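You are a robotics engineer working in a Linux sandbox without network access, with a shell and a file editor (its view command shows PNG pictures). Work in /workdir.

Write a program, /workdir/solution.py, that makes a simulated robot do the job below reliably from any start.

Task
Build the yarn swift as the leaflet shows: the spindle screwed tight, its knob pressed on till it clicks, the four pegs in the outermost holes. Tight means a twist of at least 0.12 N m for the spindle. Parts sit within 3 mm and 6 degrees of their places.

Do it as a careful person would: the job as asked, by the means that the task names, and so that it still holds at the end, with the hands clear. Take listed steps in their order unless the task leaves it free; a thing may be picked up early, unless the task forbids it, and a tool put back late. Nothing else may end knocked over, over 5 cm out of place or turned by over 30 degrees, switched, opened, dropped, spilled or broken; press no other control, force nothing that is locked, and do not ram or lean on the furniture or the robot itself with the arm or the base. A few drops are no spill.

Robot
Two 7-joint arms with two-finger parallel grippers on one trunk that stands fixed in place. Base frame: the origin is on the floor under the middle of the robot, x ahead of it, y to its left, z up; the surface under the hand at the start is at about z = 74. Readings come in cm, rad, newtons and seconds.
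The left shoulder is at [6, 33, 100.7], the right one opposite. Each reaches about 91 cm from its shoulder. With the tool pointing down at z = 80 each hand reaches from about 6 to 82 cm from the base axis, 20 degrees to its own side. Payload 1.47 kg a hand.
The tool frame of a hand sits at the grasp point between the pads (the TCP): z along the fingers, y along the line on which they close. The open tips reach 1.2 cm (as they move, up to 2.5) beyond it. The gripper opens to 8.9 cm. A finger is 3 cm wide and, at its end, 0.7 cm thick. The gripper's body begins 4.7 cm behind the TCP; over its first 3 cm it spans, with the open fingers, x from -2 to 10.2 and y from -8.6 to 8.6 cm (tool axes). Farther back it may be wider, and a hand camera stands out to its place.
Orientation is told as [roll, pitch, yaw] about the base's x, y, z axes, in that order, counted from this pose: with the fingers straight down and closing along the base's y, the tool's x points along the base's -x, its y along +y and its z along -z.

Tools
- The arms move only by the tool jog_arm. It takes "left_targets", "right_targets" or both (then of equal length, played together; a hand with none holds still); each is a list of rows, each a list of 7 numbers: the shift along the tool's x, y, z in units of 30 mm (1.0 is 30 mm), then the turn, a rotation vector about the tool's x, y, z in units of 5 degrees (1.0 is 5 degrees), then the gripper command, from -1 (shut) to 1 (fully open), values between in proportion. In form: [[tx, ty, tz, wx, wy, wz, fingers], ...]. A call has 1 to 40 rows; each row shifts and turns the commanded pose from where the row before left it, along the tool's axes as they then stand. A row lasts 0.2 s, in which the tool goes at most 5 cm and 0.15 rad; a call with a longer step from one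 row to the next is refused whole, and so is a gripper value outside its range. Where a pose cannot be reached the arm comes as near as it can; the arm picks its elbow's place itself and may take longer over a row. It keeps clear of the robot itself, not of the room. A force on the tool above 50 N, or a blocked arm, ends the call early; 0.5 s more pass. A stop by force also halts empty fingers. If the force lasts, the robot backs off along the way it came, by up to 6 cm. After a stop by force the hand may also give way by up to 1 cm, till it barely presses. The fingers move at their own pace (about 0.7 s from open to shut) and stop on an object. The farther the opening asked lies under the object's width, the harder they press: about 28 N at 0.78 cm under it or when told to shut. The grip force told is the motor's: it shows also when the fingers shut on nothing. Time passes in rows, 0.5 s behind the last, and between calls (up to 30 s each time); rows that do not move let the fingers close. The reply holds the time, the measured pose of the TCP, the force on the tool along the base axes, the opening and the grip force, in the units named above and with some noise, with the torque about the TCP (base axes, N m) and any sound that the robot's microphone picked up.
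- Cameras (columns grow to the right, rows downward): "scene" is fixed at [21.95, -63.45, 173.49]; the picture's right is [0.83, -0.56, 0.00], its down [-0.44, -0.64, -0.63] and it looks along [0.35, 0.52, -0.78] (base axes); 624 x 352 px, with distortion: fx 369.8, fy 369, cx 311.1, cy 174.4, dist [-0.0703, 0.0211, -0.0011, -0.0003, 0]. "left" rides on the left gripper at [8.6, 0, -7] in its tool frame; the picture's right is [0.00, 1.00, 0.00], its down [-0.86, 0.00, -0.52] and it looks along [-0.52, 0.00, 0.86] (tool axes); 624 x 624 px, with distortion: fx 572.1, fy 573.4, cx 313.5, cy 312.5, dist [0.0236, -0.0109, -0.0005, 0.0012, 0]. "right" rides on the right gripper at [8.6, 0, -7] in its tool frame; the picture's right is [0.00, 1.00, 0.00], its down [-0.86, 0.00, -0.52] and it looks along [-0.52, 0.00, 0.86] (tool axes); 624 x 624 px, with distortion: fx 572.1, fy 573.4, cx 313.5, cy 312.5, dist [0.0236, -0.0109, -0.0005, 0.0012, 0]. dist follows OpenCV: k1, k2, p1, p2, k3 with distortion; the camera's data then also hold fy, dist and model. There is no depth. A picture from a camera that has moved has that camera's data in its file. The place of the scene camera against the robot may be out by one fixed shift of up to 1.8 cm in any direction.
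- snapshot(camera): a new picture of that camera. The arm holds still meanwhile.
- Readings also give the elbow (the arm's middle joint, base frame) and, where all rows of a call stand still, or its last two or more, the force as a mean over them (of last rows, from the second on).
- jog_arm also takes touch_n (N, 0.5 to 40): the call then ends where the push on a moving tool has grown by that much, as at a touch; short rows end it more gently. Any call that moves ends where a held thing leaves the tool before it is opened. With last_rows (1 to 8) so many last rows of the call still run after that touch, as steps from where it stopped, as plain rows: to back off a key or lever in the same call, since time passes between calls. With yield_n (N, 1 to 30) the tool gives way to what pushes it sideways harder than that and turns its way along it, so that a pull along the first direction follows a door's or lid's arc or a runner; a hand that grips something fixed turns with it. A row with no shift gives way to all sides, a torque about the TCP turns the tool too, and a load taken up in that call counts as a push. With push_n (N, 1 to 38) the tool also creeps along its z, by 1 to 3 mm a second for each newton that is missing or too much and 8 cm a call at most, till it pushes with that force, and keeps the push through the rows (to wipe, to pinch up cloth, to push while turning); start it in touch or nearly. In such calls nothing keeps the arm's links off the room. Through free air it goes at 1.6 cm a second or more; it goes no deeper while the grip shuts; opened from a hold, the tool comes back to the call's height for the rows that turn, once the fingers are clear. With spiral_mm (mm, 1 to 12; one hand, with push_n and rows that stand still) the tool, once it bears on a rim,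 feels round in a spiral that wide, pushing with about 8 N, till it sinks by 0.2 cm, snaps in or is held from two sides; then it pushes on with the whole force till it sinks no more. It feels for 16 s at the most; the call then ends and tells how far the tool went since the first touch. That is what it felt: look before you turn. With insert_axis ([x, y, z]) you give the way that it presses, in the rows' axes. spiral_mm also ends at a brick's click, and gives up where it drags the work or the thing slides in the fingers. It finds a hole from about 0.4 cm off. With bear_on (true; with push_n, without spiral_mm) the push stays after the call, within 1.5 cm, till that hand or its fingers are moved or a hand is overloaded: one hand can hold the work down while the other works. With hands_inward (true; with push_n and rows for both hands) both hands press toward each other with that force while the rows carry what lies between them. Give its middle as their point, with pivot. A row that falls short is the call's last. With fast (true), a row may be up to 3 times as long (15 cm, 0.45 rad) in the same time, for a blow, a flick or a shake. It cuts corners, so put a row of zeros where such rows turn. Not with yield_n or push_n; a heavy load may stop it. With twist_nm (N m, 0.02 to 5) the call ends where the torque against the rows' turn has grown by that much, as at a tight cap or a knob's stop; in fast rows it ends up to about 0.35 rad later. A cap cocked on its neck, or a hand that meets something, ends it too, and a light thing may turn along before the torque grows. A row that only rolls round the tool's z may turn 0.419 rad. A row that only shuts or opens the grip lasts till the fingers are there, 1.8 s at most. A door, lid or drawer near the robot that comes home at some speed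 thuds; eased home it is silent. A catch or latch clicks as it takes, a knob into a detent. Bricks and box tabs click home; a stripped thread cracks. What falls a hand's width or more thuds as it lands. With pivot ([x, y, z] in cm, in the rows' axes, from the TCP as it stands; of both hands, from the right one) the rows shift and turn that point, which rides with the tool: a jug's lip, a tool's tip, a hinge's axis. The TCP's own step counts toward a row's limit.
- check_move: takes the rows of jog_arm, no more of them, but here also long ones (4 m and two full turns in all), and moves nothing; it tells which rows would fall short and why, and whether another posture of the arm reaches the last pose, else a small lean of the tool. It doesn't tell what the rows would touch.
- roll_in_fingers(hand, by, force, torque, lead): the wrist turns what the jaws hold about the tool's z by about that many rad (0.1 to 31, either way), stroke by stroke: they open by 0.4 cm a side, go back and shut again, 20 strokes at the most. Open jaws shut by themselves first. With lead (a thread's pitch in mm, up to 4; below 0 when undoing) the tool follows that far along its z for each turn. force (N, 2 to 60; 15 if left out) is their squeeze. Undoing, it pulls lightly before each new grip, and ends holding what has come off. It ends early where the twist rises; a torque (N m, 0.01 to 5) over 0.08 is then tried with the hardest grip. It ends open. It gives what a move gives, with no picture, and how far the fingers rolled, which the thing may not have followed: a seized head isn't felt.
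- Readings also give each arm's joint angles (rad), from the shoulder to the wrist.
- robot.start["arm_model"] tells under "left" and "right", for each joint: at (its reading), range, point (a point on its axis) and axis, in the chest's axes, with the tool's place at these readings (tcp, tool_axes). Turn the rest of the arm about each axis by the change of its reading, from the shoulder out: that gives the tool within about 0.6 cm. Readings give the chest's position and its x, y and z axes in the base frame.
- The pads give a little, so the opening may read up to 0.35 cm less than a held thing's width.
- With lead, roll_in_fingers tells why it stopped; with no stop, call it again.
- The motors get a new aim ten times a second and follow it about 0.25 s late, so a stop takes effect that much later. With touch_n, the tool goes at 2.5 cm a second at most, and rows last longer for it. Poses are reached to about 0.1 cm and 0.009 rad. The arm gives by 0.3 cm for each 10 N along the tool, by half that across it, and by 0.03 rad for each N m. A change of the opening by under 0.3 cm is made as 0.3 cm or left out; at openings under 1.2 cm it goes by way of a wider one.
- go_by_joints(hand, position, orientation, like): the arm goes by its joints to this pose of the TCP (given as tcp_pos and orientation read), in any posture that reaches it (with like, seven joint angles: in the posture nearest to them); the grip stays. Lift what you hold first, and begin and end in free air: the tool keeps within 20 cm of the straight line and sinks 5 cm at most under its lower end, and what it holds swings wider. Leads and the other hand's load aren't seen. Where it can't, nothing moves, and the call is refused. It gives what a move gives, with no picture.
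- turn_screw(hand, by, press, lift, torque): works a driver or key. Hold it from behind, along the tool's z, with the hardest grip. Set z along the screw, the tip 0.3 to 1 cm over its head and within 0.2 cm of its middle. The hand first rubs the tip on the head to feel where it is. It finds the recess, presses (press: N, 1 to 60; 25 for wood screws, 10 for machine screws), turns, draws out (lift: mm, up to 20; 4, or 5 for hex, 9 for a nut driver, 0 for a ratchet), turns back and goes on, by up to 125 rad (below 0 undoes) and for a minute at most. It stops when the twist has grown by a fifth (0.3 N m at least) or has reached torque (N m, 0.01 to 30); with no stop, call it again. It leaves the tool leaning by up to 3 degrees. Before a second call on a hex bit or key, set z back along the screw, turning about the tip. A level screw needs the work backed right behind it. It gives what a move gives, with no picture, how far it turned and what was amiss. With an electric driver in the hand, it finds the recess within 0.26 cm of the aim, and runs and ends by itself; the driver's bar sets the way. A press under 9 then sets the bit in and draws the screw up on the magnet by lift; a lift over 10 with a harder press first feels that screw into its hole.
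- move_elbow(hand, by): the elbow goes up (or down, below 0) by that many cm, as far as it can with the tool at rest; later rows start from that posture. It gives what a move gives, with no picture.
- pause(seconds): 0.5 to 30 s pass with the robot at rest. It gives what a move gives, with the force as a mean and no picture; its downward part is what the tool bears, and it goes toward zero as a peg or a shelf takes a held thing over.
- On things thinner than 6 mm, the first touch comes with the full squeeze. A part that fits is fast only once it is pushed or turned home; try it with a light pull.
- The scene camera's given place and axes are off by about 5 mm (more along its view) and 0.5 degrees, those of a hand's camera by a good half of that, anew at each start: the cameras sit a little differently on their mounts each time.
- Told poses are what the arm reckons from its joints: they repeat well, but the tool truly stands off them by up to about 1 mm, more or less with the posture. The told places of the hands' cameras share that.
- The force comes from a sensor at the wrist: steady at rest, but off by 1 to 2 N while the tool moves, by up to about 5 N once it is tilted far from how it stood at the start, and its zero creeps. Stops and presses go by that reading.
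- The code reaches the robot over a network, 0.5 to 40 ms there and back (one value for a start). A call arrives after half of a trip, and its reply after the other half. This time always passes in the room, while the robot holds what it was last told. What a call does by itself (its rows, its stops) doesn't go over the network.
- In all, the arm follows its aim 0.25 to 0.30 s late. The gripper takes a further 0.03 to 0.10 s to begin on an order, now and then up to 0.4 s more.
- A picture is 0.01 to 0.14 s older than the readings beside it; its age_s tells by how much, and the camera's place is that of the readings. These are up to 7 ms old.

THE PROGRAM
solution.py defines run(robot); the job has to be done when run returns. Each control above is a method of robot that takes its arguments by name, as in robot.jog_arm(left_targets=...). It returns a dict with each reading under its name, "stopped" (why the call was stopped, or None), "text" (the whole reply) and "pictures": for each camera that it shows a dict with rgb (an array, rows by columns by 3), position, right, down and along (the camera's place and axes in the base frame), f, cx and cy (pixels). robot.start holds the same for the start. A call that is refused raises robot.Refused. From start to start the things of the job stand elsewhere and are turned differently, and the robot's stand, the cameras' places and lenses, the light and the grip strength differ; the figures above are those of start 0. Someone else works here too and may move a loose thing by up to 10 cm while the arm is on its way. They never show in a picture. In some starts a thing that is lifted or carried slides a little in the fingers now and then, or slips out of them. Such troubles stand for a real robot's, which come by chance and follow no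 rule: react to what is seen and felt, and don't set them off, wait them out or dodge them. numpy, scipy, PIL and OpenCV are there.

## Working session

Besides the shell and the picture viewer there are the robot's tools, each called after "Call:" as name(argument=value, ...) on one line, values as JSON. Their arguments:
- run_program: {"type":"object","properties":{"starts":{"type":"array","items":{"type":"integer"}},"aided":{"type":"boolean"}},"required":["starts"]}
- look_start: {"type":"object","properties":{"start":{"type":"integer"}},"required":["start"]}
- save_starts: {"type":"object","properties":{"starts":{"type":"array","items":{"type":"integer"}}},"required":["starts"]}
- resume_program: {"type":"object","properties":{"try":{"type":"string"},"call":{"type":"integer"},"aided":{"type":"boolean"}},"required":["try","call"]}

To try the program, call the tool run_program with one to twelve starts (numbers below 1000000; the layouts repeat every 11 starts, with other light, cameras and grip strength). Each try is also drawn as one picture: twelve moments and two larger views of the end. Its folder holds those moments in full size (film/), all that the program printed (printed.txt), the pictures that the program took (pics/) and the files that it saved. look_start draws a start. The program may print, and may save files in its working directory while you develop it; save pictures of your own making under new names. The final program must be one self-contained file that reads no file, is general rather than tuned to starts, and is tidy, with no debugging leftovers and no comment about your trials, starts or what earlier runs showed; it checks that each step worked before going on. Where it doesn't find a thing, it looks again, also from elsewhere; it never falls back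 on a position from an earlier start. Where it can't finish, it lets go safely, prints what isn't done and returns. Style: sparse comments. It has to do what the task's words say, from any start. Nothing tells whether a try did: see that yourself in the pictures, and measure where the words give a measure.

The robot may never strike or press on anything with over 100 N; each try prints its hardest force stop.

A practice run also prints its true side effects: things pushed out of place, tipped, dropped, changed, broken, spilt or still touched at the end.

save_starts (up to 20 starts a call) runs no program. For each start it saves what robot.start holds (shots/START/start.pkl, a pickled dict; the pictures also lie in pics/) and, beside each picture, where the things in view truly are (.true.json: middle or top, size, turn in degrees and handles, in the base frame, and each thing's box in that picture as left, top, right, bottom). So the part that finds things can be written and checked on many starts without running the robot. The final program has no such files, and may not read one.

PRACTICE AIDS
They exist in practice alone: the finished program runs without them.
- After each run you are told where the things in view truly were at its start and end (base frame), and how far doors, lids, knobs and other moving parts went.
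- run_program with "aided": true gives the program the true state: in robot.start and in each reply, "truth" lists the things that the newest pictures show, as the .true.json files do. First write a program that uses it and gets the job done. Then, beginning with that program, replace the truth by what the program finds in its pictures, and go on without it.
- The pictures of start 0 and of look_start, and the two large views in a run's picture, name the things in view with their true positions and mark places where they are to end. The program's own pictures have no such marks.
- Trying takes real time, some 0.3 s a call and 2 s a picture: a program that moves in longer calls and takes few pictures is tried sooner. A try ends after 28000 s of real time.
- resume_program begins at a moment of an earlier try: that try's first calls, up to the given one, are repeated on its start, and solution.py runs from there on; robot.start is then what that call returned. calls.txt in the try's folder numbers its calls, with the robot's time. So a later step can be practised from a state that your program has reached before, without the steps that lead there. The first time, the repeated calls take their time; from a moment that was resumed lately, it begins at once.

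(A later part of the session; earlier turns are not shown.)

```bash
cd /workdir && cat src/d_arm.py src/e_sight.py
```

```text
# ---------------------------------------------------------------- arms

class Chain:
    """The kinematics of one arm, for many postures at once."""

    def __init__(self, model, chest):
        self.at = np.array(model["at"])
        self.low, self.high = np.array(model["range"]).T + [[0.12], [-0.12]]
        self.low[3] = 0.72
        self.points, self.axes = chest(model["point"]), unit(np.array(model["axis"])) @ chest.R.T
        self.tool = chest @ Pose(model["tcp"], turn(turn_of(np.array(model["tool_axes"]).T)))
        self.cross = np.array([np.cross(np.eye(3), axis) for axis in self.axes])
        self.shoulder = self.points[1]

    def forward(self, q):
        R, shift, points, axes = np.tile(np.eye(3), (len(q), 1, 1)), 0, [], []
        for change, point, axis, cross in zip((q - self.at).T[..., None, None], self.points, self.axes, self.cross):
            points.append(R @ point + shift)
            axes.append(R @ axis)
            R = R @ (np.eye(3) + np.sin(change) * cross + (1 - np.cos(change)) * (cross @ cross))
            shift = points[-1] - R @ point
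        return R @ self.tool.p + shift, R @ self.tool.R, np.stack(points, 1), np.stack(axes, 1)

    def rough(self, p, R):
        """The wrist's place from the shoulder and the last joint's angle, roughly, with the elbow up."""
        z = R[..., 2]
        back = p - 24.7 * z - self.shoulder
        outward = unit(back * [1, 1, 0]) + 0.2 * Z
        outward = unit(outward - z * np.sum(outward * z, -1, keepdims=True))
        return back - 7.6 * outward, np.arctan2(-np.sum(outward * R[..., 1], -1), np.sum(outward * R[..., 0], -1))

    def solve(self, p, R, seed=None):
        """Elbow-up joint angles for tool poses, and by how much they miss (cm)."""
        wrist, roll = self.rough(p, R)
        q = np.tile([0, 0.6, 0, 1.4, 0, 1.0, 0] if seed is None else seed, (len(p), 1))
        if seed is None:
            q[:, 0], q[:, 6] = np.arctan2(wrist[:, 1], wrist[:, 0]) * np.sign(self.axes[0, 2]), roll * self.roll_sign
        ease = np.array([1, 1, 0.3, 1, 1, 1, 1])
        for _ in range(24):
            q = np.clip(q, self.low, self.high)
            at, frame, points, axes = self.forward(q)
            error = np.hstack([(p - at) / 30, np.cross(frame, R, axis=1).sum(2) / 2])
            J = np.concatenate([np.cross(axes, at[:, None] - points) / 30, axes], 2) * ease[:, None]
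            step = ease * (J @ np.linalg.solve(J.transpose(0, 2, 1) @ J + 0.002 * np.eye(6), error[..., None]))[..., 0]
            q = q + step / np.maximum(1, np.abs(step).max(1, keepdims=True) / 0.4)
        return np.clip(q, self.low, self.high), 30 * norm(error) + 30 * (np.sum(frame * R, (1, 2)) < 2)

    @property
    def roll_sign(self):
        return np.sign(self.axes[6] @ self.tool.axis)

    def link_balls(self, q):
        """The centres of balls of LINK_RADIUS that cover the wrist and the forearm."""
        points = self.forward(q)[2]
        return np.stack([points[:, 5] + share * (points[:, 3] - points[:, 5]) for share in (0, 0.25, 0.5, 1)], 1)


class Arm:
    def __init__(self, cell, name):
        self.cell, self.name, self.side = cell, name, 1 if name == "left" else -1
        start = cell.reading
        chest = Pose(start["chest position"], turn(turn_of(np.array(start["chest axes"]).T)))
        self.chain = Chain(start["arm_model"][name], chest)
        self.opening, self.mount, self.tint = OPEN, CAMERA, np.ones(3)
        self.held = self.hold = None
        self.span, self.offset, self.balked = 0.0, np.zeros(3), []

    def read(self, key):
        return np.array(self.cell.reading[f"{self.name}_{key}"], float)

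    @property
    def pose(self):
        """The tool's pose, corrected by the offset that the last close pictures showed."""
        axes = Rotation.from_euler("xyz", self.read("orientation")).as_matrix() @ TOOL_DOWN
        return Pose(self.read("tcp_pos") + self.offset, axes)

    @property
    def width(self):
        return round(float(np.clip(self.read("width"), 0, OPEN)), 1)

    def call(self, control, **arguments):
        try:
            self.cell.reading = getattr(self.cell.robot, control)(**arguments)
        except self.cell.robot.Refused as refusal:
            raise Trouble(f"the robot refused {control}: {refusal}") from None
        self.cell.heard += self.cell.reading["text"].partition("heard:")[2]
        if self.held:
            self.held.pose = self.pose @ self.hold
        return self.cell.reading["stopped"]

    def rows(self, path, still=0):
        grip = float(np.clip(2 * self.opening / OPEN - 1, -1, 1))
        steps = [a.inv() @ b for a, b in zip([self.pose] + path, path)] + [Pose()] * still
        return [[*map(float, step.p / 3), *map(float, turn_of(step.R) / (5 * DEG)), grip] for step in steps]

    def follow(self, path, still=0, **options):
        """Runs through the poses; returns why it stopped early, if it did."""
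        rows = self.rows(path, still)
        for i in range(0, len(rows), 40):
            stopped = self.call("jog_arm", **{f"{self.name}_targets": rows[i:i + 40]}, **options)
            if self.held and self.width < 0.55 * self.span:
                thing, self.held = self.held, None
                self.cell.lose(thing)
                raise Trouble(f"the {thing.kind} left the fingers")
            if stopped:
                return stopped
            aim = path[min(i + 39, len(path) - 1)] if path else self.pose
            if "push_n" not in options and self.pose.gap(aim) @ np.array([1, 10]) > 1.6:
                return f"the {self.name} arm fell short of its way"
        return None

    def run(self, path, still=0):
        stopped = self.follow(path, still)
        if stopped:
            raise Trouble(stopped)

    def feel(self, goal, force=4.0, step=0.4):
        """Goes straight to the goal; returns whether a touch ended the way."""
        return bool(self.follow(line(self.pose, goal, step, 0.04), touch_n=force))

    def settle(self, goal, within=0.04):
        for _ in range(4):
            if self.pose.gap(goal) @ np.array([1, 3]) < within + 0.015:
                break
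            self.run(line(self.pose, goal, 1.5), still=2)

    def fingers(self, opening):
        self.opening = opening
        return self.follow([], still=2)

    def balls(self, width=None):
        balls = hand_balls(self.width if width is None else width)
        if self.held:
            own = self.held.shape.balls
            balls = np.concatenate([balls, np.c_[self.hold(own[:, :3]), own[:, 3]]])
        return balls

    def room(self, path, things, width=None, cap=2.0):
        balls = self.balls(width)
        return clearance(placed(balls, *stack(path)), balls[:, 3], things, cap)

    def reaches(self, p, R, things=()):
        q, miss = self.chain.solve(p, R)
        for pose in self.balked:
            miss[(norm(p - pose.p) < 5) & (np.sum(R * pose.R, (1, 2)) > 2.9)] = np.inf
        return (miss < 0.1) & (clearance(self.chain.link_balls(q), LINK_RADIUS, things) > 0)

    def corner(self, pose, height, things, width):
        """How far to back out of a pose before going straight up: that place, and the room on this way."""
        wanted, ways = min(self.room([pose], things, width)[0] - 0.15, 1.5), []
        for back in 0, 2.5, 5, 10:
            corner = pose.back(back)
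            path = line(pose, corner) + line(corner, corner.moved(Z * max(height - corner.p[2], 0)))
            ways.append((corner, min(self.room(path, things, width).min(), wanted)))
            if ways[-1][1] >= wanted:
                break
        return max(ways, key=lambda way: way[1])

    def way(self, goal, things, width):
        """A free way to the goal, or None: up as far as needed, across by the joints, and down."""
        start, chain = self.pose, self.chain
        wanted = np.minimum(self.room([start, goal], things, width) - 0.15, 1.5)
        direct = line(start, goal, 1.0)
        if start.gap(goal) @ np.array([1, 30]) < 20 and self.reaches(*stack(direct)).all():
            if self.room(direct, things, width).min() > wanted.min():
                return line(start, goal, 2.5)
        now, balls = self.read("joint angles"), self.balls(width)
        lowest = min(start.p[2], goal.p[2]) + 1
        if norm((goal.p - start.p)[:2]) > 15:
            lowest = max(lowest, ABOVE_PEGS + max(np.max(balls[:, 3] - balls[:, :3] @ pose.R[2]) for pose in (start, goal)))
        (out, room_out), (into, room_into) = (self.corner(pose, lowest, things, width) for pose in (start, goal))
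        for height in np.arange(lowest, 119, 2.5) if room_into >= min(wanted[1], 0.2) else ():
            up, down = (pose.moved(Z * max(height - pose.p[2], 0)) for pose in (out, into))
            a = chain.solve(*stack([up]), seed=now)[0][0]
            b = chain.solve(*stack([down]), seed=chain.solve(*stack([goal]))[0][0])[0][0]
            q = a + np.linspace(0, 1, int(np.abs(b - a).max() / 0.02) + 2)[:, None] * (b - a)
            across = [Pose(p, R) for p, R in zip(*chain.forward(q)[:2])]
            legs = (line(out, across[0]), room_out - 0.15), (across, 1.5), (line(across[-1], into), room_into - 0.15)
            if (all(self.room(leg, things, width).min() > room for leg, room in legs)
                    and clearance(chain.link_balls(q), LINK_RADIUS, things).min() > 0):
                corners = [start, out, across[0]], [across[-1], into, goal]
                rise, fall = ([pose for a, b in zip(three, three[1:]) if sum(a.gap(b)) > 0 for pose in line(a, b, 2.0)]
                              for three in corners)
                return rise + thin(across, 2.5 if self.held else 3.5) + fall
        return None

    def travel(self, goal, opening=None):
        """Goes to a pose in free air and comes to rest there."""
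        self.cell.make_way_for(self)
        self.glide(goal, opening)

    def glide(self, goal, opening=None):
        things = [thing for thing in self.cell.things if thing is not self.held]
        if opening is not None and not self.held:
            if self.room([self.pose], things, round(opening, 1))[0] > 0.5:
                self.opening = opening
        width = self.width if self.held else round(max(self.opening, self.width), 1)
        path = self.way(goal, things, width)
        stopped = self.follow(path, still=3) if path else f"there is no free way for the {self.name} hand"
        if stopped:
            self.balked.append(goal)
            self.feel(self.pose.moved(Z * max(102 - self.pose.p[2], 0)), 10, 2.0)
            if self.pose.p[2] > 97 and not self.held:
                self.jump(self.rest)
            raise Trouble(stopped)
        if opening is not None and abs(opening - self.opening) > 0.05 and not self.held:
            self.fingers(opening)
        elbow = self.chain.forward(self.chain.solve(*stack([goal]))[0])[2][0, 3]
        if norm(self.read("elbow") - elbow) > 8 and self.read("elbow")[2] < elbow[2] - 1:
            self.call("move_elbow", hand=self.name, by=float(elbow[2] - self.read("elbow")[2]))
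            self.run(line(self.pose, goal), still=3)

    def jump(self, goal):
        """Goes by the joints into the elbow-up posture at a pose high above the table."""
        self.call("go_by_joints", hand=self.name, position=goal.p.tolist(),
                  orientation=Rotation.from_matrix(goal.R @ TOOL_DOWN).as_euler("xyz").tolist(),
                  like=self.chain.solve(*stack([goal]))[0][0].tolist())

    @property
    def rest(self):
        return Pose([37, 60 * self.side, 103], tool_axes(np.pi + 0.7 * self.side))

    def picture(self):
        return self.cell.robot.snapshot(camera=self.name)["pictures"][self.name], float(self.read("width"))

    def view(self, picture=None):
        return View(*(picture or self.picture()), self.mount, self.tint)

    def trust(self, view):
        self.offset = view.pose.p - view.tool(self.mount.p)


def tool_axes(yaw, lean=0.0):
    return turn(Z * yaw) @ turn(Y * lean) @ TOOL_DOWN


def thin(path, step):
    """As few of the poses as make rows of the given pace."""
    kept = [path[0]]
    for pose, following in zip(path[1:], path[2:]):
        distance, twist = kept[-1].gap(following)
        if distance > step or twist > 0.04 * step:
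            kept.append(pose)
    return kept[1:] + path[-1:]


# ---------------------------------------------------------------- pictures

def sample(image, uv):
    flat = np.asarray(uv, np.float32).reshape(-1, 2)
    grid = np.concatenate([flat, np.zeros((1024 - len(flat) % 1024, 2), np.float32)]).reshape(-1, 1024, 2)
    values = cv2.remap(image, grid, None, cv2.INTER_LINEAR, borderMode=cv2.BORDER_REPLICATE)
    return values.reshape(-1, *image.shape[2:])[:len(flat)].reshape(*uv.shape[:-1], *image.shape[2:])


def disc(radius):
    return cv2.getStructuringElement(cv2.MORPH_ELLIPSE, (2 * radius + 1,) * 2)


def likeness(colours, paint, shade=0.0):
    """How well white-balanced colours go with paints (by index), from 0 to 1; shade allows them to be darker."""
    red, green, blue = np.moveaxis(np.log(colours + 6), -1, 0)
    traits = np.stack([red - green, blue - green, np.maximum(np.maximum(red, green), blue) - np.log(106)], -1)
    low, high = np.moveaxis(np.float32(list(COLOURS.values()))[paint], -2, 0)
    off = np.maximum(np.maximum(low - np.float32([0, 0, shade]) - traits, traits - high), 0) / np.float32([0.06, 0.06, 0.15])
    return np.exp(-0.5 * np.sum(off ** 2, -1))


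class View:
    """A hand camera's picture, freed of distortion and colour cast."""

    def __init__(self, picture, width, mount, tint):
        axes = np.array([picture[key] for key in ("right", "down", "along")]).T
        self.tool = Pose(picture["position"], turn(turn_of(axes))) @ CAMERA.inv()
        self.focal = np.array([picture["f"], picture.get("fy", picture["f"])])
        self.centre = np.array([picture["cx"], picture["cy"]])
        self.size, self.width = np.array(picture["rgb"].shape[1::-1]), width
        lens = np.r_[np.c_[np.diag(self.focal), self.centre], [Z]]
        maps = cv2.initUndistortRectifyMap(lens, np.array(picture.get("dist", np.zeros(5))), None, lens,
                                           self.size.tolist(), cv2.CV_32FC1)
        image = cv2.remap(np.float32(picture["rgb"]), *maps, cv2.INTER_LINEAR, borderMode=cv2.BORDER_REPLICATE)
        self.image = cv2.GaussianBlur(image, (0, 0), 0.8) / np.float32(tint)
        self.pose, self.paints, self.shade = self.tool @ mount, {}, 0.0
        self.open = np.zeros(self.size[::-1], np.uint8)
        self.open[7:-7, 7:-7] = 1
        balls = hand_balls(round(self.width, 1))
        centres, radii = self.tool(balls[balls[:, 2] > -5, :3]), balls[balls[:, 2] > -5, 3]
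        for uv, radius in zip(self.pixels(centres), radii * self.focal[0] / self.pose.local(centres)[:, 2]):
            cv2.circle(self.open, np.round(uv).astype(int), int(1.1 * radius), 0, -1)
        self.open = cv2.morphologyEx(self.open, cv2.MORPH_OPEN, disc(12))

    def pixels(self, points):
        local = self.pose.local(points)
        return local[..., :2] / np.maximum(local[..., 2:], 0.5) * self.focal + self.centre

    def rays(self, uv):
        return np.c_[(uv - self.centre) / self.focal, np.ones(len(uv))] @ self.pose.R.T

    def on_level(self, uv, height):
        rays = self.rays(uv)
        return self.pose.p + rays * ((height - self.pose.p[2]) / np.minimum(rays[:, 2], -0.05))[:, None]

    def paint(self, index):
        if index not in self.paints:
            like = likeness(self.image[::2, ::2], index, self.shade)
            self.paints[index] = cv2.resize(np.uint8(255 * like), self.size.tolist())
        return self.paints[index]

    def shaded(self):
        """The same view, with allowance for the hand's shadow."""
        view = copy.copy(self)
        view.shade, view.paints = 1.0, {}
        return view

    def commands(self, points):
        """Whether points are near enough and seen steeply enough to be clear of glare."""
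        return (angle(self.pose.p - points, Z) < 62 * DEG) & (norm(self.pose.p - points) < 65)

    def cells(self, uv):
        """Index arrays (row, column) for pixel places."""
        return tuple(np.moveaxis(np.clip(uv + 0.5, 0, self.size - 1).astype(int), -1, 0)[::-1])

    def silhouettes(self, things):
        mask = np.zeros_like(self.open)
        for thing in things:
            uv = self.pixels(thing.pose(thing.shape.points))
            cv2.fillConvexPoly(mask, cv2.convexHull(np.round(uv).astype(np.int32)), 1)
        return mask

    def around(self, point, radius):
        """The same view with only the surroundings of a point left open."""
        view, window = copy.copy(self), np.zeros_like(self.open)
        centre = np.round(np.clip(self.pixels(point), -2000, 2000)).astype(int)
        view.open = self.open * cv2.circle(window, centre, int(radius * self.focal[0] / norm(point - self.pose.p)), 1, -1)
        return view

    def baring(self, held):
        """The same view, open where a held part is in front of the fingers."""
        view, points = copy.copy(self), held.pose(held.shape.points)
        front, window = points[self.tool.local(points)[:, 0] > 1.8], np.zeros_like(self.open)
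        if len(front) > 2:
            cv2.fillConvexPoly(window[7:-7, 7:-7], cv2.convexHull(np.round(self.pixels(front) - 7).astype(np.int32)), 1)
        view.open = self.open | cv2.dilate(window, disc(5))
        return view

    def spread_edges(self):
        """For eight directions, how near a clear edge of that direction is (0 to 255)."""
        gx, gy = (cv2.Sobel(self.image, cv2.CV_32F, *order, scale=1 / 8) for order in ((1, 0), (0, 1)))
        a, b = np.sum(gx * gx - gy * gy, -1), np.sum(2 * gx * gy, -1)
        strength, direction = np.clip((np.hypot(a, b) ** 0.5 - 4) / 6, 0, 1) * self.open, np.arctan2(b, a) / 2
        layers = [np.uint8(255 * strength * (np.abs(wrap(direction - i * np.pi / 8, np.pi)) < 0.33)) for i in range(8)]
        return np.array([cv2.blur(cv2.dilate(layer, disc(3)), (5, 5)) for layer in layers])

    def outline(self, thing, others=(), hand=True):
        """The thing's edge samples that show: index, silhouette flag, pixel place and outward normal."""
        shape, pose, eye = thing.shape, thing.pose, self.pose.p
        index, rim = shape.contour(pose.local(eye))
        points = pose(shape.points[index])
        uv = self.pixels(points)
        shown = self.open[self.cells(uv)] > 0 if hand else ((uv > 8) & (uv < self.size - 9)).all(1)
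        shown &= (points[:, 2] > TABLE - 0.8) | (thing.kind != "board")
        shown[shown] = self.unhidden(points[shown], thing, others)
        index, rim, points, uv = index[shown], rim[shown], points[shown], uv[shown]
        normal = unit(self.pixels(points + 0.02 * shape.tangents[index] @ pose.R.T) - uv)[:, ::-1] * [1, -1]
        outward = self.pixels(points + 0.02 * (shape.one[index] + shape.other[index]) @ pose.R.T) - uv
        return index, rim, uv, normal * np.where(np.sum(normal * outward, 1) < 0, -1, 1)[:, None]

    def faces(self, thing, others=()):
        """The index of the thing's skin samples that show."""
        points = thing.pose(thing.shape.skin)
        facing = np.sum(unit(self.pose.p - points) * (thing.shape.skin_normals @ thing.pose.R.T), 1) > 0.45
        index = np.flatnonzero(facing & (self.open[self.cells(self.pixels(points))] > 0))
        return index[self.unhidden(points[index], thing, others)]

    def unhidden(self, points, thing, others):
        shown, eye = np.ones(len(points), bool), self.pose.p
        for other in [] if others is None else [thing] + [other for other in others if other is not thing]:
            a, b = other.middle - eye, thing.middle - eye
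            if shown.any() and angle(a, b) < 1.3 * (other.shape.radius / norm(a) + thing.shape.radius / norm(b)):
                shown[shown] = ~other.shape.hides(other.pose.local(points[shown]), other.pose.local(eye),
                                                  -0.04 if other is thing else 0.0)
        return shown

    def nearest_edges(self, uv, normal, reach, paint=None):
        """Along each normal, the offset of the likeliest edge within reach, and how clear that edge is."""
        steps = np.arange(-reach - 3, reach + 4)
        places = uv[:, None] + normal[:, None] * steps[:, None]
        colours = sum(sample(self.image, places + side * normal[:, None, ::-1] * [1, -1]) for side in (-1.5, 0, 1.5)) / 3
        slope = norm(colours[:, 2:] - colours[:, :-2])[:, 1:-1] / 2
        before, here, after, offsets = slope[:, :-2], slope[:, 1:-1], slope[:, 2:], steps[3:-3]
        clear = np.where((here >= before) & (here > after), np.maximum(here - 2.5, 0) / (here + 5), 0)
        if paint is not None:
            own = likeness(colours, paint[:, None], self.shade)
            clear = clear * np.where(paint[:, None] < 0, 1, (0.2 + 0.8 * own[:, :-6]) * (1 - 0.4 * own[:, 6:]))
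        best = np.arange(len(uv)), np.argmax(clear * np.exp(-(offsets / reach) ** 2), 1)
        bend = np.minimum(before[best] - 2 * here[best] + after[best], -1e-6)
        return offsets[best[1]] + np.clip(0.5 * (before[best] - after[best]) / bend, -0.5, 0.5), clear[best]


def align(pairs, slack, frame, reaches, others=(), hand=True):
    """Moves the things of (thing, view) pairs as one body onto the pictures' edges.

    slack: how far the body may be off along and about the axes of frame. Returns the motion.
    """
    things, moved = list({id(thing): thing for thing, _ in pairs}.values()), Pose()
    for reach in reaches:
        matches = []
        for thing, view in pairs:
            index, rim, uv, normal = view.outline(thing, others, hand)
            if len(index) > 2:
                offset, clear = view.nearest_edges(uv, normal, reach, np.where(rim, thing.shape.paint[index], -1))
                matches.append((thing, view, index, uv + normal * offset[:, None], normal, clear * (0.4 + 0.6 * rim)))
        for _ in range(3):
            off = frame.inv() @ moved @ frame
            stiffness = np.diag(np.array(slack, float) ** -2)
            pull = -stiffness @ np.r_[off.p, turn_of(off.R)]
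            for thing, view, index, goal, normal, weight in matches:
                points = thing.pose(thing.shape.points[index])
                miss, local = np.sum(normal * (goal - view.pixels(points)), 1), view.pose.local(points)
                slope = np.c_[normal, -np.sum(normal * local[:, :2], 1) / local[:, 2]] * view.focal[0] / local[:, 2:]
                slope = slope @ view.pose.R.T @ frame.R
                J = np.c_[slope, np.cross(frame.local(points) - off.p, slope)]
                weight = weight / (1 + (3 * miss / reach) ** 2) ** 2 / reach ** 2
                stiffness, pull = stiffness + J.T @ (J * weight[:, None]), pull + J.T @ (weight * miss)
            step = np.linalg.solve(stiffness, pull)
            change = frame @ Pose(off.p + step[:3], turn(step[3:]) @ off.R) @ frame.inv() @ moved.inv()
            moved = change @ moved
            for thing in things:
                thing.pose = change @ thing.pose
    return moved


def fit(things, views, slack, reaches=(10, 6, 4, 3), others=(), frame=None):
    frame = frame or Pose(things[0].middle)
    return align(list(itertools.product(things, views)), slack, frame, reaches, others)


class FingerEdges:
    """The straight edges of both fingertips that the hand's camera sees, at one opening."""

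    def __init__(self, width):
        y, z = width / 2 - 0.0015 * (width - 4), finger_reach(width)
        ends = np.array([[(-1.452, 0, -0.7), (-1.452, 0, -1.9)], [(-1.1, 0, -0.22), (1.0, 0, -0.22)],
                         [(1.521, 0.35, -0.256), (1.521, 0.585, -0.256)], [(1.601, 0.685, -0.6), (1.601, 0.685, -1.5)]])
        ends = np.concatenate([(ends + [0, y, z]) * [1, side, 1] for side in (-1, 1)])
        self.points = np.concatenate([np.linspace(*pair, 12) for pair in ends])
        self.tangents = self.one = self.other = np.repeat(unit(ends[:, 1] - ends[:, 0]), 12, 0)
        self.paint, self.middle, self.radius = np.full(len(self.points), -1), np.zeros(3), 0.0

    def contour(self, eye):
        return np.arange(len(self.points)), np.ones(len(self.points), bool)


def camera_mount(views):
    """Where the camera sits on the hand, from pictures of the fingers at several openings."""
    pairs = [(Thing(None, CAMERA.inv(), shape=FingerEdges(view.width)), view) for view in views]
    shifts = np.array(list(itertools.product(np.arange(-0.7, 0.71, 0.05), repeat=2))) @ np.eye(3)[:2]
    shifts = np.concatenate([shifts + depth * Z for depth in np.arange(-1.2, 1.21, 0.15)])
    hits = 0
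    for fingers, view in pairs:
        view.pose, view.open = Pose(), np.ones_like(view.open)
        index, _, _, normal = view.outline(fingers, hand=False)
        uv = view.pixels(fingers.pose(fingers.shape.points[index]) + shifts[:, None])
        hits = hits + view.spread_edges[(directions(normal), *view.cells(uv))].sum(1)
    for fingers, _ in pairs:
        fingers.pose = fingers.pose.moved(shifts[np.argmax(hits)])
    align(pairs, [1, 1, 1, 0.02, 0.02, 0.02], Pose(), (8, 5, 3, 3, 2), hand=False)
    return pairs[0][0].pose.inv()


def directions(normal):
    return np.round(np.arctan2(normal[:, 1], normal[:, 0]) / (np.pi / 8)).astype(int) % 8
```

```bash
cd /workdir && cat src/f_find.py
```

```text
# ---------------------------------------------------------------- finding things

FREE = [1.5, 1.5, 1.5, 0.4, 0.4, 0.4]
LEVEL = [1.5, 1.5, 0.01, 0.001, 0.001, 0.2]
RESTING = [1.0, 1.0, 0.04, 0.008, 0.008, 0.2]
RESTS = {"peg": (0, 92), "spindle": (0, 103), "crank pin": (0, 97), "crank grip": (0, 90), "knob": (0, 55, 80, 105, 130, 155, 180),
         "washer": (0, 30, 90), "hub disc": (0, 30, 90)}
LEANS = (20, 42, 65, 125, 150)


def spaced(count, most):
    return np.linspace(0, count - 1, min(count, most)).astype(int)


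def evidence(thing, shifts, view, others=()):
    """For the thing moved by each shift: edge hits, edge samples, paint hits and paint samples in the view."""
    sums, shape = np.zeros((4, len(shifts))), thing.shape
    index, rim, _, normal = view.outline(thing, others, hand=False)
    some = spaced(len(index), 70)
    cells = view.cells(view.pixels(thing.pose(shape.points[index[some]]) + shifts[:, None]))
    weight = view.open[cells] * (0.4 + 0.6 * rim[some]) * len(index) / max(len(some), 1)
    sums[:2] = np.sum(weight * view.spread_edges[(directions(normal[some]), *cells)], 1) / 255, weight.sum(1)
    index = view.faces(thing, others)
    for paint in np.unique(shape.skin_paint[index]):
        own = index[shape.skin_paint[index] == paint]
        cells = view.cells(view.pixels(thing.pose(shape.skin[own[spaced(len(own), 20)]]) + shifts[:, None]))
        sums[2:] += np.mean(view.open[cells] * view.paint(paint)[cells], 1) / 255 * len(own), \
            np.mean(view.open[cells], 1) * len(own)
    return sums


def merit(sums):
    return sums[0] / (sums[1] + 12) * (0.1 + 0.9 * sums[2] / (sums[3] + 2))


def best_shift(thing, shifts, views, others=()):
    scores = merit(sum(evidence(thing, shifts, view, others) for view in views))
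    return scores.max(), thing.pose.moved(shifts[np.argmax(scores)])


def close_evidence(thing, views, others=()):
    sums = np.zeros(4)
    for view in views:
        index, rim, uv, normal = view.outline(thing, others)
        if len(index) > 2:
            offset, clear = view.nearest_edges(uv, normal, 4)
            weight, pixel = 0.25 + 0.75 * rim, view.focal[0] / norm(thing.middle - view.pose.p)
            sums[:2] += weight @ (np.minimum(clear / 0.35, 1) / (1 + (offset / (1 + 0.03 * pixel)) ** 4)), weight.sum()
        index = view.faces(thing, others)
        colours = sample(view.image, view.pixels(thing.pose(thing.shape.skin[index])))
        sums[2:] += likeness(colours, thing.shape.skin_paint[index], view.shade).sum(), len(index)
    return sums


def agreement(thing, views, others=()):
    """How well the pictures bear the thing out where it is held to be (0 to 1)."""
    return merit(close_evidence(thing, views, others))


def rest_turns(kind, leaning):
    shape = SHAPES[kind]
    for tilt in np.array(RESTS.get(kind, (0,)) + LEANS * (leaning and shape.round and kind != "knob")) * DEG:
        span = (2 * np.pi * np.sin(tilt) if shape.round else np.pi / 1.5) * shape.radius
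        count = int(span / 0.7) + 1
        for yaw in np.arange(count) * (2 * np.pi if shape.round else np.pi) / count:
            yield turn(Z * yaw) @ turn(Y * tilt)


def ground(points, board):
    """The height of the board or of the table under points."""
    return np.where((np.abs(board.pose.local(points)[..., :2]) < board.shape.high[:2]).all(-1), BOARD_TOP, TABLE)


def seeds(view, paint, known, spacing, thorough):
    """A grid of pixels close to unexplained patches of a paint; a thorough search takes in the bars' tops."""
    pixel = view.focal[0] / norm(view.on_level(view.centre[None], BOARD_TOP)[0] - view.pose.p)
    same = [thing for thing in known if paint in thing.shape.skin_paint and thing.kind != "leaflet"]
    free = 1 - cv2.dilate(view.silhouettes([thing for thing in same if thing.shape.round or not thorough]), disc(4))
    patches = cv2.morphologyEx(np.uint8(view.paint(paint) > 110) * view.open * free, cv2.MORPH_OPEN, disc(2))
    if PAINTS[paint] in ("wood", "dark", "white"):
        borders = [cv2.morphologyEx(view.silhouettes([thing]), cv2.MORPH_GRADIENT, disc(13)) if thing.kind == "board"
                   else cv2.dilate(view.silhouettes([thing]), disc(9)) for thing in known if not thing.loose]
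        patches = patches * (view.spread_edges.max(0) > 200) * (sum(borders) == 0)
    close = (cv2.distanceTransform(np.uint8(patches == 0), cv2.DIST_L2, 3) < 1.2 * pixel) & (free > 0)
    step = int(pixel * spacing)
    uv = np.argwhere(close[::step, ::step])[:, ::-1] * step
    places = view.on_level(uv, TABLE)
    return uv[on_table(places, 1.5) & view.commands(places)]


def on_table(points, margin=0.0):
    return (np.abs(points[..., :2] - TABLE_MIDDLE) < TABLE_HALF - margin).all(-1)


def guesses(kind, view, known, thorough):
    """Poses (score, pose) that one picture suggests for a thing that is not among the known ones."""
    shape, board = SHAPES[kind], next(thing for thing in known if thing.kind == "board")
    paint = PAINTS.index("pink") if kind == "peg" else np.bincount(shape.skin_paint).argmax()
    anchor = shape.skin[shape.skin_paint == paint].mean(0) * Z
    uv = seeds(view, paint, known, 0.3 if shape.round else 0.6, thorough and shape.round)
    tiles, found = uv // (156 if shape.round else 312) @ [1, 100], []
    for R in rest_turns(kind, thorough) if len(uv) else []:
        height = (R @ anchor)[2] - (shape.points @ R[2]).min()
        places = view.on_level(uv, ground(view.on_level(uv, BOARD_TOP + height), board) + height)
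        for tile in np.unique(tiles):
            some = places[tiles == tile]
            found.append(best_shift(Thing(kind, Pose(some.mean(0) - R @ anchor, R)), some - some.mean(0), [view], None))
    return found


def laid(thing, supports):
    """The pose in which the thing comes to rest on the supports if it sinks and tips from where it is."""
    pose, shape = thing.pose, thing.shape
    samples = np.concatenate([shape.points[spaced(len(shape.points), 900)], shape.skin])
    supports = [other for other in supports if other is not thing and
                other.shape.distance(other.pose.local(thing.middle)) < shape.radius + 1]
    for tip in (0.0,) if thing.kind == "knob" else (0.15, 0.15, 0.08, 0.03):
        points, centre = pose(samples), pose(shape.balls[:, :3].mean(0))
        points = points[points[:, 2] < points[:, 2].min() + 3.2]
        floor = np.full(len(points), TABLE)
        for other in supports:
            probe = points + 0.7 * Z
            for _ in range(8):
                gap = other.shape.distance(other.pose.local(probe))
                probe = probe - gap[:, None] * Z
            floor = np.where((np.abs(gap) < 0.03) & (probe[:, 2] < points[:, 2] + 0.7), np.maximum(floor, probe[:, 2]), floor)
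        rise, a, b = linprog([1, 0, 0], -np.c_[np.ones(len(points)), (points - centre)[:, :2]], points[:, 2] - floor,
                             bounds=[(None, None), (-tip, tip), (-tip, tip)]).x
        pose = pose.turned(turn([b, -a, 0]), centre).moved(rise * Z)
    return pose


def propped(thing, known):
    """Whether a round part has something under or beside it on both sides of its middle."""
    points = thing.pose(thing.shape.points[spaced(len(thing.shape.points), 600)])
    touching = points[clearance(points[:, None], 0, known) < 0.4]
    along = (touching - thing.pose(thing.shape.balls[:, :3].mean(0))) @ unit(thing.pose.axis * [1, 1, 0])
    return len(along) > 0 and along.min() < 0.5 and along.max() > -0.5


def knob_misfit(knob, axes, view, known):
    """For each axis: how badly the knob's green silhouette and dark bore go with it, and where its centre then shows."""
    centre, spokes = knob.pose(KNOB_CENTRE), np.array([heading(a) for a in np.arange(40) * np.pi / 20])
    frame, spots = Pose(centre, swing(Z, centre - view.pose.p)), grid(X, Y, 2.25, 0.03)
    red, green, blue = np.log(sample(view.image, view.pixels(frame(spots))) + 6).T
    mask = cv2.morphologyEx(np.uint8(green > np.maximum(red + 0.12, blue)).reshape(151, 151), cv2.MORPH_OPEN, disc(4))
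    rim = frame(1.6 * spokes)
    shown = (view.open[view.cells(view.pixels(rim))] > 0) & view.unhidden(rim, knob, known)
    if mask.mean() < 0.12 or shown.sum() < 24:
        return None
    extent = (spots[mask.ravel() > 0] @ spokes[shown].T).max(0)
    expected = 1.4 * np.cos(np.maximum(50 * DEG - angle(-axes[:, None], spokes[shown] @ frame.R.T), 0))
    slack = np.c_[spokes[shown, :2], np.ones(shown.sum())]
    shifts, errors = np.linalg.lstsq(slack, (extent - expected).T, rcond=None)[:2]
    centres = frame(shifts.T * [1, 1, 0])
    rings = np.array([0.3 * spokes[::5], 0.75 * spokes[::5]]) @ frame.R.T
    rings = rings - frame.axis * (rings @ axes.T / np.maximum(axes @ frame.axis, 0.2)).transpose(2, 0, 1)[..., None]
    bore, face = np.sort(np.log(sample(view.image, view.pixels((centres - 0.9 * axes)[:, None, None] + rings))[..., 1] + 6)).swapaxes(0, 1)
    contrast = np.clip(face[:, 2] - bore[:, -3] - 0.1, -0.2, 0.3) * np.clip(4 * axes @ frame.axis - 1, 0, 1)
    return np.sqrt(errors / shown.sum()) - 0.2 * contrast, centres


def knob_facing(knob, views, known):
    """The knob's pose; each picture is judged by itself, as the signs are smaller than the errors between them."""
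    turns = [np.eye(3)] + [turn(Z * yaw) @ turn(Y * tilt * DEG) for tilt in range(55, 180, 4) for yaw in np.arange(0, 6.28, 0.1)]
    axes = np.array(turns)[:, :, 2]
    judged = [(view, *misfit) for view in views for misfit in [knob_misfit(knob, axes, view, known)] if misfit]
    if not judged:
        return knob.pose
    # In a hole the knob stays much as it was laid; on level ground it stands upright or rolls well over.
    cradled = knob.station and knob.station.pose.axis[2] < 0.5
    doubt = 0.02 * angle(axes, knob.station.pose.axis) if cradled else (axes[:, 2] < 1) * (0.006 + 0.014 * (axes[:, 2] > -0.05))
    best = np.argmin(np.mean([misfit for _, misfit, _ in judged], 0) + doubt * max(1, 3 / len(judged)))
    pose = Pose(knob.pose(KNOB_CENTRE) - turns[best] @ KNOB_CENTRE, turns[best])
    for _ in range(2):
        pose = laid(knob.at(pose.moved(0.4 * Z)), known)
        seen = [view.on_level(view.pixels(centres[best:best + 1]), pose(KNOB_CENTRE)[2])[0] for view, _, centres in judged]
        pose = pose.moved(np.mean(seen, 0) - pose(KNOB_CENTRE))
    return pose


def crank_side(arm, views):
    """The white arm's pose with the red ring on the proper side."""
    ring = np.array([[CRANK_HOLE, 0, 1.8] + 0.9 * heading(a) for a in range(6)])
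    red = [sum(likeness(sample(view.image, view.pixels(arm.pose(ring * [side, 1, 1]))), PAINTS.index("red")).sum()
               for view in views) for side in (1, -1)]
    return arm.pose @ level([0, 0, 0], np.pi * (red[1] > red[0] + 1))


def settled(thing, views, known):
    """Fits a roughly placed thing to the pictures, resting on what is under it; returns how well they agree."""
    known = [other for other in known if other is not thing]
    fit([thing], views, FREE, (12, 8, 5, 3), known)
    if not thing.shape.round and 0.2 < agreement(thing, views, known) < 0.65:
        thing.pose = max((thing.pose @ Pose(slide * X) for slide in np.linspace(-11, 11, 89)),
                         key=lambda pose: agreement(thing.at(pose), views, known))
        fit([thing], views, FREE, (8, 5, 3), known)
    quality = agreement(thing, views, known)
    if quality < 0.2:
        return quality
    trials = [(quality - 0.2 * (thing.shape.round and not propped(thing, known)), 0.0, thing.pose)]
    rests, starts = [], [thing.pose]
    if thing.kind == "knob":
        starts = [Pose(thing.pose(KNOB_CENTRE) - 0.5 * KNOB_CENTRE), knob_facing(thing, views, known)]
    for start, supports in itertools.product(starts, (known, [other for other in known if other.kind == "board"])):
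        pose = laid(thing.at(start), supports)
        if not any(norm(pose.p - rest.p) < 0.1 and angle(pose.axis, rest.axis) < 0.02 for rest in rests):
            rests.append(pose)
            trial = thing.at(pose)
            fit([trial], views, RESTING, (8, 5, 3), known)
            trials.append((agreement(trial, views, known), 0.15, trial.pose))
    quality, _, thing.pose = max(trials, key=lambda trial: trial[0] + trial[1] - 0.2 * len(overlap(thing.at(trial[2]), known)))
    if thing.kind == "white arm":
        thing.pose = crank_side(thing, views)
    return quality


def shifted(knob, views, known):
    """Fits the knob's place alone; returns how well the pictures agree, unless it has rolled."""
    motion = fit([knob], views, [0.5, 0.5, 0.1, 1e-4, 1e-4, 1e-4], (12, 8, 5, 3), known)
    return agreement(knob, views, known) * (norm(motion.p) < 0.7)


def find(wanted, views, known, least, refuted):
    """The wanted things, all of one kind, as far as the pictures show them with at least that agreement."""
    def odds(thing):
        near = max(np.exp(-norm(thing.middle - other.middle) / 12) for other in wanted)
        return thorough * (0.15 * near - 0.05 * sum(norm(thing.middle - other.middle) < 6 for other in refuted))

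    def seeing(thing):
        return [view for view in views if len(view.outline(thing, None)[0]) > 8]

    def along_ray(thing, view, others):
        return best_shift(thing, np.arange(-7.2, 1.1, 0.4)[:, None] * unit(thing.middle - view.pose.p), seeing(thing), others)

    kind, count, thorough = wanted[0].kind, len(wanted), least < SURE
    refuted = [other for other in refuted if other.kind == kind]
    leads = [(score, Thing(kind, pose), view) for view in views for score, pose in guesses(kind, view, known, thorough)]
    leads.sort(key=lambda lead: -lead[0] - odds(lead[1]))
    if thorough:
        leads = sorted(leads[:500], key=lambda lead: -(lead[0] + along_ray(*lead[1:], None)[0]) / 2 - odds(lead[1]))
    tried, found = [], []
    for score, thing, view in leads:
        sure = [other for quality, other in found if quality > SURE]
        if len(tried) >= 7 + 3 * count + 6 * thorough:
            break
        if (score < 0.15 + 0.3 * (len(sure) >= count) or any(alike(thing, other) for other in tried)
                or count > 1 and overlap(thing, sure)):
            continue
        tried.append(thing.at(thing.pose))
        thing.pose = along_ray(thing, view, known)[1]
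        quality = settled(thing, seeing(thing), known)
        if thing.pose(thing.shape.points)[:, 2].min() > TABLE - 0.6 and not overlap(thing, known, 0.45):
            found.append((quality, thing))
    chosen = []
    for quality, thing in sorted(found, key=lambda pair: -pair[0] - odds(pair[1])):
        doubt = any(alike(thing, other) for other in refuted)
        if quality > (SURE if doubt else least) and len(chosen) < count and not overlap(thing, chosen):
            chosen.append(thing)
    return chosen


def alike(a, b):
    """Whether two guesses are much the same."""
    column = 2 if a.shape.round else 0
    sense = a.pose.R[:, column] @ b.pose.R[:, column]
    same_way = a.kind == "knob" or (sense if a.shape.round else abs(sense)) > 0.93
    return same_way and norm(a.middle - b.middle) < 0.4 * a.shape.radius + 0.3


def overlap(thing, others, depth=0.3):
    """Those of the others into which the thing reaches."""
    points = thing.pose(np.concatenate([thing.shape.skin, thing.shape.balls[:, :3]]))
    return [other for other in others if other is not thing and other.shape.distance(other.pose.local(points)).min() < -depth]


def find_board(views):
    """The board with its racks, and the leaflet behind it."""
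    grey = np.concatenate([view.on_level(np.argwhere((view.paint(PAINTS.index("grey")) * view.open)[::8, ::8] > 200)[:, ::-1] * 8,
                                         BOARD_TOP) for view in views])
    plan = np.zeros((2 * np.array(TABLE_HALF[::-1])).astype(int), np.uint8)
    cells = np.round(grey[:, :2] - TABLE_MIDDLE + TABLE_HALF).astype(int)
    plan[tuple(cells[((cells >= 0) & (cells < plan.shape[::-1])).all(1)].T[::-1])] = 1
    plan = cv2.morphologyEx(cv2.morphologyEx(plan, cv2.MORPH_CLOSE, disc(1)), cv2.MORPH_OPEN, disc(2))
    cover = cv2.blur(np.float32(plan), (34, 82), borderType=cv2.BORDER_CONSTANT)
    if cover.max() < 0.4:
        raise Trouble("the work board is not in sight")
    rough = np.r_[np.array(cv2.minMaxLoc(cover)[3]) + TABLE_MIDDLE - TABLE_HALF, TABLE]
    grid = np.array([(x, y, 0) for x in np.arange(-4, 4.1, 0.4) for y in np.arange(-5, 5.1, 0.4)])
    trials = [best_shift(Thing("board", level(rough, yaw * DEG)), grid, views) for yaw in range(-6, 7)]
    board = Thing("board", max(trials, key=lambda trial: trial[0])[1], loose=False)
    things = [board] + [Thing(kind, board.pose @ level([x, y, 0.9], yaw * DEG), loose=False) for kind, x, y, yaw in FIXTURES]
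    fit(things, views, LEVEL, (12, 8, 5, 4), things)
    grid = np.array([(x, y, 0) for x in np.arange(-2, 5, 0.5) for y in np.arange(-14, 14.1, 0.5)])
    leaflet = Thing("leaflet", board.pose @ Pose([18, 0, 0]), loose=False)
    leaflet.pose = best_shift(leaflet, grid, views)[1]
    fit([leaflet], views, LEVEL, (10, 5))
    return things + [leaflet]


def register(views, things):
    """Evens out the small errors of the views' poses, so that all of them agree on the given things."""
    for view in views:
        copies = [thing.at(thing.pose) for thing in things]
        frame = Pose(view.on_level(view.centre[None], BOARD_TOP)[0])
        view.pose = fit(copies, [view], [0.2, 0.2, 0.05, 0.003, 0.003, 0.004], (8, 5, 3), copies, frame).inv() @ view.pose


def white_balance(views):
    """The camera's tint, taking the commonest dull colour in the pictures for the grey board."""
    colours = []
    for view in views:
        uv = np.argwhere(view.open[::6, ::6])[:, ::-1] * 6
        places = view.on_level(uv, BOARD_TOP)
        colours.append(sample(view.image, uv[on_table(places)]))
    colours = np.concatenate(colours) + 1
    chroma = np.log(colours[:, ::2] / colours[:, 1:2])
    middle = np.array([-0.03, 0.06])
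    for width in (0.25, 0.15, 0.08, 0.05):
        near = norm(chroma - middle) < width
        middle = np.median(chroma[near], 0)
    return np.median(colours[near], 0) / 100
```

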